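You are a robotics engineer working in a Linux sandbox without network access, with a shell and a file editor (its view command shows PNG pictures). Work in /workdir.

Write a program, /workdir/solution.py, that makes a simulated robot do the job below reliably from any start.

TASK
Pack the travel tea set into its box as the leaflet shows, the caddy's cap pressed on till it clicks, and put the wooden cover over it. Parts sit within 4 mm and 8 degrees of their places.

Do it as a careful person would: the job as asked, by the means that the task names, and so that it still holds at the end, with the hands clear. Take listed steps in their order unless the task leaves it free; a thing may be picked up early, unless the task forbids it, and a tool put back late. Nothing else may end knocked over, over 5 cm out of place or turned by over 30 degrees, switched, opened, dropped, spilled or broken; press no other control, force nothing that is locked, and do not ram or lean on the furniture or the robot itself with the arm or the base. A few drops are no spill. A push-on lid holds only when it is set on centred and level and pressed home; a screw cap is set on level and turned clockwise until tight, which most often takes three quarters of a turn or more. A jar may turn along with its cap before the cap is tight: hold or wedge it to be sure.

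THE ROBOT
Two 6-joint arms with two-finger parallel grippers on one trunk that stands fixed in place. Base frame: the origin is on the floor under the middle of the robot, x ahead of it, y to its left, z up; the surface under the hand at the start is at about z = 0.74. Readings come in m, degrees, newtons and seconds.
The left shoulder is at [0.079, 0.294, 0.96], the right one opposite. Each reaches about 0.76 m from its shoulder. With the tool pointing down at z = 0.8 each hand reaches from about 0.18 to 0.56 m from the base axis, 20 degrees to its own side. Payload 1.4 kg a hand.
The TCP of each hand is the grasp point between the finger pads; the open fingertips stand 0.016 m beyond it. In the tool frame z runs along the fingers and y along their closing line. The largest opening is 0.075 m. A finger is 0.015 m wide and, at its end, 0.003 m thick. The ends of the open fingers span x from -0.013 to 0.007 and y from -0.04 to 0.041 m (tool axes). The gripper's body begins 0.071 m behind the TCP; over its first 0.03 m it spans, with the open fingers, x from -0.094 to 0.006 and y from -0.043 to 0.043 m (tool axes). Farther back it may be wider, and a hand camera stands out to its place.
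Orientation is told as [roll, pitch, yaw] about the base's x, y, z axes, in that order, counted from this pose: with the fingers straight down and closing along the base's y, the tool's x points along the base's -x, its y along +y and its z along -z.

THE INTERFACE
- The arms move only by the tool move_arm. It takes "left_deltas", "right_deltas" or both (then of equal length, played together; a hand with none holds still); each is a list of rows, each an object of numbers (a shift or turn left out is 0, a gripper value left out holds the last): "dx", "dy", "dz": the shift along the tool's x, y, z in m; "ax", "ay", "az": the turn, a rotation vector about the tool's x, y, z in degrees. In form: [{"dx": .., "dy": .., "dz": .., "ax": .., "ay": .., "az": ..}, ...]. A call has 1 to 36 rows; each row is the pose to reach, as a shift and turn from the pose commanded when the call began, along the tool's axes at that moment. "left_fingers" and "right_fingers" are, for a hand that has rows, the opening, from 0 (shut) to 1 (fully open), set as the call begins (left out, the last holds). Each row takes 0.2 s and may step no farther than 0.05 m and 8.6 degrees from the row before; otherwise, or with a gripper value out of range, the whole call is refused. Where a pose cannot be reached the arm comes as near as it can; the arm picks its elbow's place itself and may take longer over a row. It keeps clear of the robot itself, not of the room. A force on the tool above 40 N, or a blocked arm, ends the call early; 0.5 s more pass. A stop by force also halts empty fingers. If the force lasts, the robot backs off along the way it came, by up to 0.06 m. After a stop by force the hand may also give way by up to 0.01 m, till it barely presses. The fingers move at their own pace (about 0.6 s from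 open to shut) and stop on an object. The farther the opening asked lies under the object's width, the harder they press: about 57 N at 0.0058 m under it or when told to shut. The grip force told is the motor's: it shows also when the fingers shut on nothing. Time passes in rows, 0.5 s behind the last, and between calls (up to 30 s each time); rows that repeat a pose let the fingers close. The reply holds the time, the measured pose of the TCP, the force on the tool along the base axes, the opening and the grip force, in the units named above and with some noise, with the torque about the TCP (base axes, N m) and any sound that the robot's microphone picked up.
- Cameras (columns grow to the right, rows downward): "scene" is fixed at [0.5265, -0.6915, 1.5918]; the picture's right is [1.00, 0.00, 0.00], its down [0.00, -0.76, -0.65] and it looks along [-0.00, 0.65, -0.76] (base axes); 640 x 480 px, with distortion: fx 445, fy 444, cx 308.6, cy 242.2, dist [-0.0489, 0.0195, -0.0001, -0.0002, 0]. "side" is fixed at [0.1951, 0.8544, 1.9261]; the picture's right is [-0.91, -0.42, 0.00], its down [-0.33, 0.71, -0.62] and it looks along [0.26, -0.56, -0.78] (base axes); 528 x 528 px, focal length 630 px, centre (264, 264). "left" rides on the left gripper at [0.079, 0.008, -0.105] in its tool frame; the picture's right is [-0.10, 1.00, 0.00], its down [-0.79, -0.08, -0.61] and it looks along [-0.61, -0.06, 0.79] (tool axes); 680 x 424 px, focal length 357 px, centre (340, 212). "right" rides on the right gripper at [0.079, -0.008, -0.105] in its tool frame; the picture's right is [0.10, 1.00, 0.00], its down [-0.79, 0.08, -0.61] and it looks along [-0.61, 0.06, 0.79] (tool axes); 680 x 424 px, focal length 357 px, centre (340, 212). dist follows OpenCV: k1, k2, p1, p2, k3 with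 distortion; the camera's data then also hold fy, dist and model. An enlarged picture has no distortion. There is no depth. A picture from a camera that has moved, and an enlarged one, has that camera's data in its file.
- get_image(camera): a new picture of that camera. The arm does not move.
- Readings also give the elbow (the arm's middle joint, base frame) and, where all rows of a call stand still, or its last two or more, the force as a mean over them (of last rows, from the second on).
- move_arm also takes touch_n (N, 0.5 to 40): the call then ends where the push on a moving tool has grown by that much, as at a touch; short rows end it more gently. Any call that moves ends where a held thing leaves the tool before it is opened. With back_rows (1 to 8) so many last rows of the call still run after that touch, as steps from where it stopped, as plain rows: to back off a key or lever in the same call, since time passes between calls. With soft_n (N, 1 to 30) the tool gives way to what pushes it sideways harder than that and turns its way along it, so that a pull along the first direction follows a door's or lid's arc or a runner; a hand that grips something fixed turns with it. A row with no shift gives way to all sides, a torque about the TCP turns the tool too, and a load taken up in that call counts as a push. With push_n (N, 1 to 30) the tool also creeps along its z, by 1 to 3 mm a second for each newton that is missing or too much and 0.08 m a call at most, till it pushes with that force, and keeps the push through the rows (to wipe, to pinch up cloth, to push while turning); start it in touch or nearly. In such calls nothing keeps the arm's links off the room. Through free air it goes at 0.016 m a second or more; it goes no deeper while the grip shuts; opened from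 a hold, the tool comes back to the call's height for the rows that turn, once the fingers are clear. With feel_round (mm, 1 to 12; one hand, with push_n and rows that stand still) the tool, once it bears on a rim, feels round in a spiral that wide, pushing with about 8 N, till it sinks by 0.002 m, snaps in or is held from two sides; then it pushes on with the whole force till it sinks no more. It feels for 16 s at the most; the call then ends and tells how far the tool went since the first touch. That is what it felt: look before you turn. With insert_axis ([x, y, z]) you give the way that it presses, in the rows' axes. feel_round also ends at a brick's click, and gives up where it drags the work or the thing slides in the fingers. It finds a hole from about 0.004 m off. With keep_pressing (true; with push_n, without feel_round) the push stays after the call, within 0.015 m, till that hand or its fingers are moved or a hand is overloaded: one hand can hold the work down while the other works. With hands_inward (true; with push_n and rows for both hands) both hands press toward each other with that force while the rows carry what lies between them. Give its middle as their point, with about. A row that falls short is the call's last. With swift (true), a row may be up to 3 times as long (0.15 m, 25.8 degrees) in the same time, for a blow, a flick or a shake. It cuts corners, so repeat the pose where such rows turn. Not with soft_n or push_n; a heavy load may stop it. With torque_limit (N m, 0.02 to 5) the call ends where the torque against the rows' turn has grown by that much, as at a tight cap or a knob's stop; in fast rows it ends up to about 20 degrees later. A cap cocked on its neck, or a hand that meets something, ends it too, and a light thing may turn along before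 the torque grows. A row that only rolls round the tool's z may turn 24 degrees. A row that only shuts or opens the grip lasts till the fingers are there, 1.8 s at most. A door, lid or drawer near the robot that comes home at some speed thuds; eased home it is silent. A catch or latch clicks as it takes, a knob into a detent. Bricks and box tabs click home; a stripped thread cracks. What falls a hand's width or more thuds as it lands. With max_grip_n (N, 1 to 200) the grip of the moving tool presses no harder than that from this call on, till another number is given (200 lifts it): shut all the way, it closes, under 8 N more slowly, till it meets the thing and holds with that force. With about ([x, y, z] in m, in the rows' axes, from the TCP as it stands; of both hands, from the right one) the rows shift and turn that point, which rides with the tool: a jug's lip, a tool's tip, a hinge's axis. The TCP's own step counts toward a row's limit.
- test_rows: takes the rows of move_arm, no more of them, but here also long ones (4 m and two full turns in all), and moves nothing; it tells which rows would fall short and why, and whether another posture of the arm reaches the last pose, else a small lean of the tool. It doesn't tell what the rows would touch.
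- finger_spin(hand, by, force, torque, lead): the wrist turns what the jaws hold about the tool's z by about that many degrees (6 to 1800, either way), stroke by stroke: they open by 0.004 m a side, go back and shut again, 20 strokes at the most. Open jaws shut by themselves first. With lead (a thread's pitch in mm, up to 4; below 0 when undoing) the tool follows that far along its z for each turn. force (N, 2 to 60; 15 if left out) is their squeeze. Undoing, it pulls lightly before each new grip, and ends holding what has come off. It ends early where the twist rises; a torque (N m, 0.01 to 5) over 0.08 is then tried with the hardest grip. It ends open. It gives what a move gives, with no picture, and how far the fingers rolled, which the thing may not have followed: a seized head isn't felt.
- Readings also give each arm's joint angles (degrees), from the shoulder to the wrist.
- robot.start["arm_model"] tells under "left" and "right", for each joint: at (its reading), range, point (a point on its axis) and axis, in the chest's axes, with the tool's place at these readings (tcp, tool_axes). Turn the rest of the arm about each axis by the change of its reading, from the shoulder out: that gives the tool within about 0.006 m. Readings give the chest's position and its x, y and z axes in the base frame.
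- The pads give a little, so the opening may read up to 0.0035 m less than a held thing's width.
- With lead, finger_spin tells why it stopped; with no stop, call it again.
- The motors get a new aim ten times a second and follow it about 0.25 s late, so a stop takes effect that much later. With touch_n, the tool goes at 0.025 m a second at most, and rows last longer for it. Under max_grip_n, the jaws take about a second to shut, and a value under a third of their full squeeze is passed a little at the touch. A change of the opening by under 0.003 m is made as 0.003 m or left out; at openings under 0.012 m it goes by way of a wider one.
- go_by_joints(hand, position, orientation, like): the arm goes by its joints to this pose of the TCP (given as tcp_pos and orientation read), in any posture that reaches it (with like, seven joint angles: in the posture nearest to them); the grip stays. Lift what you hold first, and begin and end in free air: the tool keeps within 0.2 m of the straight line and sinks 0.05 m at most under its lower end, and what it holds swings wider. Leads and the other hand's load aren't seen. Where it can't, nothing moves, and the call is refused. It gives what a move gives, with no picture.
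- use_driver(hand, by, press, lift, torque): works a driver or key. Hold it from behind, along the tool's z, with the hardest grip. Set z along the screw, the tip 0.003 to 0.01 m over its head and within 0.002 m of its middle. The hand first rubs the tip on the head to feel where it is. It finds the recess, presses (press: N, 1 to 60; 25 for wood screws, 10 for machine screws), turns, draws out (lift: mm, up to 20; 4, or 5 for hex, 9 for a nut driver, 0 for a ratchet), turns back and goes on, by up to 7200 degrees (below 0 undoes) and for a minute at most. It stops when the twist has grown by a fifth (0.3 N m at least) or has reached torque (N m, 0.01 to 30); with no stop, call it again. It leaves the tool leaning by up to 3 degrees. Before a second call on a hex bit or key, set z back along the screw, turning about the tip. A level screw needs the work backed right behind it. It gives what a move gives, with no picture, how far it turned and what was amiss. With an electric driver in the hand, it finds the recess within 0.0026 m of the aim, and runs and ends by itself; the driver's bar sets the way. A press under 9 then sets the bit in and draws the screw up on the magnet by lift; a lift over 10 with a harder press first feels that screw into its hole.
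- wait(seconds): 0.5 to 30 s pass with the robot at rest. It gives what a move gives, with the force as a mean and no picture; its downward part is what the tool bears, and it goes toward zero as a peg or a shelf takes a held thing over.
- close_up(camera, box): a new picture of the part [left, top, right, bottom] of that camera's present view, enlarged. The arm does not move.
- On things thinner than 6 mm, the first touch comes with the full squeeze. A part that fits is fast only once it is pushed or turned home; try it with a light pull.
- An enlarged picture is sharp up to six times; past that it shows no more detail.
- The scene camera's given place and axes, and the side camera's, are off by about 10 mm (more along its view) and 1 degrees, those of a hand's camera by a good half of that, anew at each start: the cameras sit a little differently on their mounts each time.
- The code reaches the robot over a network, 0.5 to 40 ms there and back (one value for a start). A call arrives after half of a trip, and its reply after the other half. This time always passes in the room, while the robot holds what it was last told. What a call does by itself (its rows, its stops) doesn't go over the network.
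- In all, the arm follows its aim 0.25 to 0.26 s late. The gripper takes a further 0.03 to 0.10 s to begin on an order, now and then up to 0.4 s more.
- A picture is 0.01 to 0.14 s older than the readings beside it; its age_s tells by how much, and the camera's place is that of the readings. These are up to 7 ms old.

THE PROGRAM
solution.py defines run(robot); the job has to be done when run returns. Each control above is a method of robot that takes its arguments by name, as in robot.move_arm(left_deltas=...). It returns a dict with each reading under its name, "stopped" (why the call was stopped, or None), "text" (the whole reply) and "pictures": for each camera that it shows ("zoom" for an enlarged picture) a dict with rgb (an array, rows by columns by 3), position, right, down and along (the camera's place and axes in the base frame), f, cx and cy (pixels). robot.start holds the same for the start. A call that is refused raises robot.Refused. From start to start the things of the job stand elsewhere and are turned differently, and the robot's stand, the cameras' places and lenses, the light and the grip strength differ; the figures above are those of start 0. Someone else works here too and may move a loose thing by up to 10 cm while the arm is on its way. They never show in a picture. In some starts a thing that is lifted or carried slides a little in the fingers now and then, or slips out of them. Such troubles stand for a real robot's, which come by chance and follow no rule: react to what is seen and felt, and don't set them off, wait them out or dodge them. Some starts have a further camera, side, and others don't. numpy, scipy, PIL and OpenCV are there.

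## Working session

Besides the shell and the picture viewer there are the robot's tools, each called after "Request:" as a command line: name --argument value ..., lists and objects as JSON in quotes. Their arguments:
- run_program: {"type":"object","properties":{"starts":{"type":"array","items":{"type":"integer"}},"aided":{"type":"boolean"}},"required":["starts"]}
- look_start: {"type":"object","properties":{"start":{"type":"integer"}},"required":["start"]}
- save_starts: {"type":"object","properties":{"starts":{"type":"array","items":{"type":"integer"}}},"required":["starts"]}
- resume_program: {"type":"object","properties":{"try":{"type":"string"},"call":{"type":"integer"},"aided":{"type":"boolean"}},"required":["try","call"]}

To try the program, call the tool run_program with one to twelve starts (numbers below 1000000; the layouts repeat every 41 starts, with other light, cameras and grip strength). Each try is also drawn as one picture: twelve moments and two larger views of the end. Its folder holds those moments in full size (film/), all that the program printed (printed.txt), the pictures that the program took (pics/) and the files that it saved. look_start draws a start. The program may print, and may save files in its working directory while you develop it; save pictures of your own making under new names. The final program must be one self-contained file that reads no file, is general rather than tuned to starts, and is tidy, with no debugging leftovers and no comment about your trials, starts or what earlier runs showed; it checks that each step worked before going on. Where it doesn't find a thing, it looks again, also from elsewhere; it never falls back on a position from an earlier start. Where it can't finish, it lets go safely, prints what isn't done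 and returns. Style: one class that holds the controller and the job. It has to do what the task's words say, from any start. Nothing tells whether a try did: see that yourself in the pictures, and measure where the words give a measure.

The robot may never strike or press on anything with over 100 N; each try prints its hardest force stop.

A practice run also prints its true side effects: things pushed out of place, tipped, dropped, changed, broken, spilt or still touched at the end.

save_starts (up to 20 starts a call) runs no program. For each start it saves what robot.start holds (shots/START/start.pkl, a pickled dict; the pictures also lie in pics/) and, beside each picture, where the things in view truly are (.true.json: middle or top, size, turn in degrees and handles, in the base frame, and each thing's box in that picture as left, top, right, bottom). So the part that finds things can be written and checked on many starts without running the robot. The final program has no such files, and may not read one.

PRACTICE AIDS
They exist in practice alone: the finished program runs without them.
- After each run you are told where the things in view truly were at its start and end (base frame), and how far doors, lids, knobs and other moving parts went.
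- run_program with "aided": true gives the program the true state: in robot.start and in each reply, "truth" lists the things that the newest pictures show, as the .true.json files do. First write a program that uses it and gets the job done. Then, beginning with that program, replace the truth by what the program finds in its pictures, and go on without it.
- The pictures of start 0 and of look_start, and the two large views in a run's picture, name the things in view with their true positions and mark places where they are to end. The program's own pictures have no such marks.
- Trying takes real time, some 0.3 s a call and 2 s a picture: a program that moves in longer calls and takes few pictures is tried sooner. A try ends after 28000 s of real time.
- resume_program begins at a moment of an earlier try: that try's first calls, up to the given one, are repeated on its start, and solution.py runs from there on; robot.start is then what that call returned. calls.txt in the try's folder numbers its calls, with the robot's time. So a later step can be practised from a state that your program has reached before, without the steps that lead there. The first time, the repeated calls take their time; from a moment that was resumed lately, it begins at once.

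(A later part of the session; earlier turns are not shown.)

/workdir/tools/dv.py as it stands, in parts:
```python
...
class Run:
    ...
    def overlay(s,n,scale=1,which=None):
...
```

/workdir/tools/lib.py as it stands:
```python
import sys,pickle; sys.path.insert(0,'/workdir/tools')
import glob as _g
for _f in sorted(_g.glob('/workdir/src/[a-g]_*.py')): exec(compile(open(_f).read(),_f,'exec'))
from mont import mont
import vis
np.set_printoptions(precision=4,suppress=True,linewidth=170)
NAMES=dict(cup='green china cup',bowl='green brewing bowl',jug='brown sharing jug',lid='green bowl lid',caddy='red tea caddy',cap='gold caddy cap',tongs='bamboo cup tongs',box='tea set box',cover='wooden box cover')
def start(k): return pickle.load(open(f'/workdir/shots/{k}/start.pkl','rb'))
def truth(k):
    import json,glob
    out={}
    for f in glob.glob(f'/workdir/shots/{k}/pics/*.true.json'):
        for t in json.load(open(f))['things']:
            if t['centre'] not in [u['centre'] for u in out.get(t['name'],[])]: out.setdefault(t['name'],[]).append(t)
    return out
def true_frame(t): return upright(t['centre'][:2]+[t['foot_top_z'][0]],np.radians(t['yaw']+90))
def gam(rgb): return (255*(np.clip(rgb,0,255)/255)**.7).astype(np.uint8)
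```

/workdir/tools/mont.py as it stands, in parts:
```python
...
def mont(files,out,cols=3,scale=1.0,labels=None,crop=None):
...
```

Request:
run_program --starts '[0,2,4,6]'

```text
start 0: the program ran to its end; ended at 114 s after 43 calls; force stops 0; side effects: none; picture: runs/010_start0/film.png
truly, at the start (base frame, m): tea set box middle [0.509, -0.011, 0.756], turned -88.0 degrees; green brewing bowl middle [0.556, -0.405, 0.769], turned 0.0 degrees; green bowl lid middle [0.552, 0.3, 0.758], turned 7.0 degrees; brown sharing jug middle [0.537, 0.391, 0.775], turned -83.0 degrees; green china cup middle [0.559, 0.209, 0.76], turned 7.0 degrees; green china cup middle [0.448, 0.379, 0.76], turned 7.0 degrees; green china cup middle [0.457, 0.289, 0.76], turned 7.0 degrees; green china cup middle [0.469, 0.2, 0.76], turned 7.0 degrees; red tea caddy middle [0.55, -0.223, 0.774], turned 0.0 degrees; bamboo cup tongs middle [0.465, -0.315, 0.752], turned -86.0 degrees; wooden box cover middle [0.757, -0.048, 0.801], turned -93.0 degrees; gold caddy cap middle [0.552, -0.31, 0.752], turned 0.0 degrees; cream tea tray middle [0.516, 0.296, 0.747], turned -83.0 degrees; cream tea tray middle [0.52, -0.315, 0.747], turned -90.0 degrees; striped towel middle [0.534, -0.581, 0.755], its own corners [[0.664, -0.546, 0.741], [0.413, -0.479, 0.741], [0.416, -0.686, 0.741], [0.668, -0.673, 0.744]], 34% lying open
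truly, at the end (base frame, m): tea set box middle [0.509, -0.011, 0.756], turned -88.0 degrees; green brewing bowl middle [0.556, -0.405, 0.769], turned 0.0 degrees; green bowl lid middle [0.552, 0.3, 0.758], turned 7.0 degrees; brown sharing jug middle [0.537, 0.391, 0.775], turned -83.0 degrees; green china cup middle [0.559, 0.209, 0.76], turned 7.0 degrees; green china cup middle [0.448, 0.379, 0.76], turned 7.0 degrees; green china cup middle [0.457, 0.289, 0.76], turned 7.0 degrees; green china cup middle [0.469, 0.2, 0.76], turned 7.0 degrees; red tea caddy middle [0.55, -0.223, 0.774], turned 0.0 degrees; bamboo cup tongs middle [0.465, -0.315, 0.752], turned -86.0 degrees; wooden box cover middle [0.757, -0.048, 0.801], turned -93.0 degrees; gold caddy cap middle [0.552, -0.31, 0.752], turned 0.0 degrees; cream tea tray middle [0.516, 0.296, 0.747], turned -83.0 degrees; green t-shirt middle [0.573, 0.618, 0.746], its own corners (two of the hem, then the upper outer ends) [[0.731, 0.667, 0.749], [0.73, 0.574, 0.75], [0.628, 0.52, 0.75], [0.628, 0.717, 0.737]], the middle of its top edge [0.756, 0.621, 0.742], 27% lying open; striped towel middle [0.534, -0.581, 0.755], its own corners [[0.664, -0.546, 0.741], [0.413, -0.479, 0.741], [0.416, -0.686, 0.741], [0.668, -0.673, 0.744]], 34% lying open; cream tea tray middle [0.52, -0.315, 0.747], turned -90.0 degrees
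[31] left 7 rms [0.21 0.28 0.38 0.04 0.06 0.14] off [-0.89  0.35 -0.03  2.67  2.21  1.15] sag [-0.01  0.04 -0.18  0.05 -0.01  0.1 ]
[31] right 7 rms [0.18 0.26 0.52 0.07 0.03 0.18] off [ 1.34  0.41 -0.17 -1.14 -0.31 -0.62] sag [ 0.03 -0.12  0.09 -0.04  0.02  0.01]
[31] box [507.21   1.57 740.  ] 
[40] box [507.21   1.57 740.  ]
[40] cover [758.28 -28.98 740.  ]
[40] tongs [ 470.81 -306.3   744.  ]
[40] cap [ 556.51 -297.88  744.  ]
[40] caddy [ 552.91 -211.04  744.  ]
[40] bowl [ 563.19 -392.04  744.  ]
[40] cup [446.33 302.97 744.  ]
[40] cup [436.31 392.88 744.  ]
[40] lid [538.69 315.59 744.  ]
[40] cup [549.7  224.67 744.  ]
[40] cup [460.19 214.62 744.  ]
[40] jug [525.68 403.17 744.  ]
real 146 cpu 14 sim 113.6 calls 43

start 2: the program crashed; ended at 86 s after 33 calls; force stops 0; side effects: none; picture: runs/010_start2/film.png
truly, at the start (base frame, m): tea set box middle [0.511, -0.063, 0.756], turned -90.0 degrees; green brewing bowl middle [0.556, -0.455, 0.769], turned 0.0 degrees; green bowl lid middle [0.556, 0.245, 0.758], turned 0.0 degrees; brown sharing jug middle [0.552, 0.337, 0.775], turned -90.0 degrees; green china cup middle [0.552, 0.153, 0.76], turned 0.0 degrees; green china cup middle [0.462, 0.335, 0.76], turned 0.0 degrees; green china cup middle [0.46, 0.245, 0.76], turned 0.0 degrees; green china cup middle [0.462, 0.155, 0.76], turned 0.0 degrees; red tea caddy middle [0.55, -0.273, 0.774], turned 0.0 degrees; bamboo cup tongs middle [0.465, -0.365, 0.752], turned -86.0 degrees; wooden box cover middle [0.748, -0.054, 0.801], turned -95.0 degrees; gold caddy cap middle [0.552, -0.36, 0.752], turned 0.0 degrees; green t-shirt middle [0.573, 0.568, 0.746], its own corners (two of the hem, then the upper outer ends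) [[0.731, 0.617, 0.749], [0.73, 0.524, 0.747], [0.628, 0.47, 0.75], [0.628, 0.667, 0.737]], the middle of its top edge [0.756, 0.571, 0.742], 27% lying open; cream tea tray middle [0.52, -0.365, 0.747], turned -90.0 degrees; cream tea tray middle [0.52, 0.245, 0.747], turned -90.0 degrees
truly, at the end (base frame, m): tea set box middle [0.511, -0.063, 0.756], turned -90.0 degrees; green brewing bowl middle [0.556, -0.455, 0.769], turned 0.0 degrees; green bowl lid middle [0.556, 0.245, 0.758], turned 0.0 degrees; brown sharing jug middle [0.552, 0.337, 0.775], turned -90.0 degrees; green china cup middle [0.552, 0.153, 0.76], turned 0.0 degrees; green china cup middle [0.462, 0.335, 0.76], turned 0.0 degrees; green china cup middle [0.46, 0.245, 0.76], turned 0.0 degrees; green china cup middle [0.462, 0.155, 0.76], turned 0.0 degrees; red tea caddy middle [0.55, -0.273, 0.774], turned 0.0 degrees; bamboo cup tongs middle [0.465, -0.365, 0.752], turned -86.0 degrees; wooden box cover middle [0.748, -0.054, 0.801], turned -95.0 degrees; gold caddy cap middle [0.552, -0.36, 0.752], turned 0.0 degrees; cream tea tray middle [0.52, -0.365, 0.747], turned -90.0 degrees; cream tea tray middle [0.52, 0.245, 0.747], turned -90.0 degrees; green t-shirt middle [0.573, 0.568, 0.746], its own corners (two of the hem, then the upper outer ends) [[0.731, 0.617, 0.749], [0.73, 0.524, 0.747], [0.628, 0.47, 0.75], [0.628, 0.667, 0.737]], the middle of its top edge [0.756, 0.571, 0.742], 27% lying open
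[31] left 7 rms [0.38 0.47 0.91 0.04 0.08 0.13] off [-2.42  0.4   0.43 -0.25 -0.4  -2.68] sag [ 0.01 -0.19 -0.29  0.    0.08 -0.08]
[31] right 7 rms [0.18 0.4  0.32 0.05 0.02 0.14] off [ 1.33  0.45 -0.74 -4.22 -1.2   0.54] sag [ 0.03 -0.09 -0.02 -0.02  0.04  0.  ]
[31] box [523.77 -45.49 740.  ] 
real 112 cpu 12 sim 85.5 calls 33
Traceback (most recent call last):
  File "solution.py", line 1059, in run
    try: p.run()
         ~~~~~^^
  File "solution.py", line 1050, in _run
    Packer.run(self)
    ~~~~~~~~~~^^^^^^
  File "solution.py", line 990, in run
    self.survey([beside + shift for shift in ((0.01, -0.3, 0), (0.01, 0.3, 0))])
    ~~~~~~~~~~~^^^^^^^^^^^^^^^^^^^^^^^^^^^^^^^^^^^^^^^^^^^^^^^^^^^^^^^^^^^^^^^^^
  File "solution.py", line 948, in survey
    self.find_parts(self.look_at(arm, spot + 0.02 * UP, distance), spot)
                    ~~~~~~~~~~~~^^^^^^^^^^^^^^^^^^^^^^^^^^^^^^^^^
  File "solution.py", line 855, in look_at
    self.travel(arm, tools[usable.argmax()], 0.0)
    ~~~~~~~~~~~^^^^^^^^^^^^^^^^^^^^^^^^^^^^^^^^^^
  File "solution.py", line 800, in travel
    self.move(arm, *self.route(arm, goal, max(arm.width, opening or 0)), opening=opening)
    ~~~~~~~~~^^^^^^^^^^^^^^^^^^^^^^^^^^^^^^^^^^^^^^^^^^^^^^^^^^^^^^^^^^^^^^^^^^^^^^^^^^^^
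  File "solution.py", line 770, in move
    raise Trouble(f"the {arm.hand} arm can't reach there")
<run_path>.Trouble: the right arm can't reach there

start 4: the program crashed; ended at 85 s after 33 calls; force stops 0; side effects: none; picture: runs/010_start4/film.png
truly, at the start (base frame, m): tea set box middle [0.467, -0.051, 0.756], turned -93.0 degrees; green brewing bowl middle [0.506, -0.455, 0.769], turned 0.0 degrees; green bowl lid middle [0.506, 0.256, 0.758], turned 5.0 degrees; brown sharing jug middle [0.494, 0.347, 0.775], turned -85.0 degrees; green china cup middle [0.51, 0.164, 0.76], turned 5.0 degrees; green china cup middle [0.404, 0.337, 0.76], turned 5.0 degrees; green china cup middle [0.41, 0.248, 0.76], turned 5.0 degrees; green china cup middle [0.42, 0.158, 0.76], turned 5.0 degrees; red tea caddy middle [0.5, -0.273, 0.774], turned 0.0 degrees; bamboo cup tongs middle [0.415, -0.365, 0.752], turned -86.0 degrees; wooden box cover middle [0.703, -0.062, 0.801], turned -95.0 degrees; gold caddy cap middle [0.502, -0.36, 0.752], turned 0.0 degrees; cream tea tray middle [0.47, 0.253, 0.747], turned -85.0 degrees; cream tea tray middle [0.47, -0.365, 0.747], turned -90.0 degrees
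truly, at the end (base frame, m): tea set box middle [0.467, -0.051, 0.756], turned -93.0 degrees; green brewing bowl middle [0.506, -0.455, 0.769], turned 0.0 degrees; green bowl lid middle [0.506, 0.256, 0.758], turned 5.0 degrees; brown sharing jug middle [0.494, 0.347, 0.775], turned -85.0 degrees; green china cup middle [0.51, 0.164, 0.76], turned 5.0 degrees; green china cup middle [0.404, 0.337, 0.76], turned 5.0 degrees; green china cup middle [0.41, 0.248, 0.76], turned 5.0 degrees; green china cup middle [0.42, 0.158, 0.76], turned 5.0 degrees; red tea caddy middle [0.5, -0.273, 0.774], turned 0.0 degrees; bamboo cup tongs middle [0.415, -0.365, 0.752], turned -86.0 degrees; wooden box cover middle [0.703, -0.062, 0.801], turned -95.0 degrees; gold caddy cap middle [0.502, -0.36, 0.752], turned 0.0 degrees; green t-shirt middle [0.523, 0.568, 0.746], its own corners (two of the hem, then the upper outer ends) [[0.681, 0.617, 0.749], [0.68, 0.524, 0.747], [0.578, 0.47, 0.75], [0.578, 0.667, 0.737]], the middle of its top edge [0.706, 0.571, 0.742], 27% lying open; cream tea tray middle [0.47, 0.253, 0.747], turned -85.0 degrees; cream tea tray middle [0.47, -0.365, 0.747], turned -90.0 degrees
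[31] left 7 rms [0.42 0.47 0.87 0.03 0.08 0.17] off [-1.91  0.24  0.59  1.88  0.38 -2.1 ] sag [-0.08 -0.07 -0.17  0.08  0.    0.05]
[31] right 7 rms [0.28 0.52 0.71 0.09 0.05 0.2 ] off [ 1.66  0.34 -0.29 -2.22 -0.22  0.06] sag [ 0.03 -0.07 -0.07 -0.02  0.12  0.13]
[31] box [470.28 -35.99 740.  ] 
real 109 cpu 10 sim 84.8 calls 33
Traceback (most recent call last):
  File "solution.py", line 1059, in run
    try: p.run()
         ~~~~~^^
  File "solution.py", line 1050, in _run
    Packer.run(self)
    ~~~~~~~~~~^^^^^^
  File "solution.py", line 990, in run
    self.survey([beside + shift for shift in ((0.01, -0.3, 0), (0.01, 0.3, 0))])
    ~~~~~~~~~~~^^^^^^^^^^^^^^^^^^^^^^^^^^^^^^^^^^^^^^^^^^^^^^^^^^^^^^^^^^^^^^^^^
  File "solution.py", line 948, in survey
    self.find_parts(self.look_at(arm, spot + 0.02 * UP, distance), spot)
                    ~~~~~~~~~~~~^^^^^^^^^^^^^^^^^^^^^^^^^^^^^^^^^
  File "solution.py", line 855, in look_at
    self.travel(arm, tools[usable.argmax()], 0.0)
    ~~~~~~~~~~~^^^^^^^^^^^^^^^^^^^^^^^^^^^^^^^^^^
  File "solution.py", line 800, in travel
    self.move(arm, *self.route(arm, goal, max(arm.width, opening or 0)), opening=opening)
    ~~~~~~~~~^^^^^^^^^^^^^^^^^^^^^^^^^^^^^^^^^^^^^^^^^^^^^^^^^^^^^^^^^^^^^^^^^^^^^^^^^^^^
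  File "solution.py", line 770, in move
    raise Trouble(f"the {arm.hand} arm can't reach there")
<run_path>.Trouble: the right arm can't reach there

start 6: the program ran to its end; ended at 102 s after 38 calls; force stops 0; side effects: none; picture: runs/010_start6/film.png
truly, at the start (base frame, m): tea set box middle [0.46, -0.01, 0.756], turned -90.0 degrees; green brewing bowl middle [0.51, -0.396, 0.769], turned 3.0 degrees; green bowl lid middle [0.506, 0.295, 0.758], turned 0.0 degrees; brown sharing jug middle [0.502, 0.387, 0.775], turned -90.0 degrees; green china cup middle [0.502, 0.203, 0.76], turned 0.0 degrees; green china cup middle [0.412, 0.385, 0.76], turned 0.0 degrees; green china cup middle [0.41, 0.295, 0.76], turned 0.0 degrees; green china cup middle [0.412, 0.205, 0.76], turned 0.0 degrees; red tea caddy middle [0.495, -0.214, 0.774], turned 3.0 degrees; bamboo cup tongs middle [0.415, -0.31, 0.752], turned -83.0 degrees; wooden box cover middle [0.673, 0.002, 0.801], turned -91.0 degrees; gold caddy cap middle [0.502, -0.301, 0.752], turned 3.0 degrees; cream tea tray middle [0.47, 0.295, 0.747], turned -90.0 degrees; cream tea tray middle [0.47, -0.307, 0.747], turned -87.0 degrees
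truly, at the end (base frame, m): tea set box middle [0.46, -0.01, 0.756], turned -90.0 degrees; green brewing bowl middle [0.51, -0.396, 0.769], turned 3.0 degrees; green bowl lid middle [0.506, 0.295, 0.758], turned 0.0 degrees; brown sharing jug middle [0.502, 0.387, 0.775], turned -90.0 degrees; green china cup middle [0.502, 0.203, 0.76], turned 0.0 degrees; green china cup middle [0.412, 0.385, 0.76], turned 0.0 degrees; green china cup middle [0.41, 0.295, 0.76], turned 0.0 degrees; green china cup middle [0.412, 0.205, 0.76], turned 0.0 degrees; red tea caddy middle [0.495, -0.214, 0.774], turned 3.0 degrees; bamboo cup tongs middle [0.415, -0.31, 0.752], turned -83.0 degrees; wooden box cover middle [0.673, 0.002, 0.801], turned -91.0 degrees; gold caddy cap middle [0.502, -0.301, 0.752], turned 3.0 degrees; cream tea tray middle [0.47, 0.295, 0.747], turned -90.0 degrees; cream tea tray middle [0.47, -0.307, 0.747], turned -87.0 degrees; striped towel middle [0.484, -0.581, 0.755], its own corners [[0.614, -0.546, 0.741], [0.363, -0.479, 0.741], [0.366, -0.686, 0.741], [0.618, -0.673, 0.744]], 34% lying open; green t-shirt middle [0.523, 0.618, 0.746], its own corners (two of the hem, then the upper outer ends) [[0.681, 0.667, 0.749], [0.68, 0.574, 0.747], [0.578, 0.52, 0.75], [0.578, 0.717, 0.737]], the middle of its top edge [0.706, 0.621, 0.742], 27% lying open
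[31] left 7 rms [0.26 0.22 0.49 0.04 0.08 0.11] off [0.14 0.24 0.09 0.95 1.02 0.57] sag [-0.03 -0.08 -0.06 -0.07 -0.01  0.03]
[31] right 7 rms [0.2  0.56 0.91 0.27 0.23 0.22] off [-0.69  0.84 -0.32  1.15 -1.45 -2.88] sag [-0.01 -0.03 -0.17  0.1  -0.04 -0.04]
[31] box [457.32  -9.2  740.  ] 
[38] box [457.32  -9.2  740.  ]
[38] cover [672.75  -0.72 740.  ]
[38] tongs [ 409.4  -315.58  744.  ]
[38] caddy [ 489.75 -218.52  744.  ]
[38] cap [ 495.06 -304.89  744.  ]
[38] bowl [ 503.31 -398.41  744.  ]
[38] lid [498.06 297.52 744.  ]
[38] cup [494.96 206.64 744.  ]
[38] cup [406.25 209.09 744.  ]
[38] cup [407.2  388.09 744.  ]
[38] cup [404.91 298.27 744.  ]
real 132 cpu 15 sim 101.8 calls 38
```

```bash
cd /workdir/tools; python - <<'E'
from dv import *
A,B=Run('010_start0'),Run('010_start6')
print(list(A.views),list(B.views))
ims=[A.overlay(n) for n in list(A.views)[14:]]+[B.overlay(n) for n in list(B.views)[14:]]
mont(ims,'../view/m.png',3,0.9)
E
```

```text
[4, 6, 8, 10, 12, 14, 16, 19, 21, 23, 25, 27, 29, 31, 34, 37, 40, 42, 43] [4, 6, 8, 10, 12, 14, 16, 19, 21, 23, 25, 27, 29, 31, 33, 35, 38]
```

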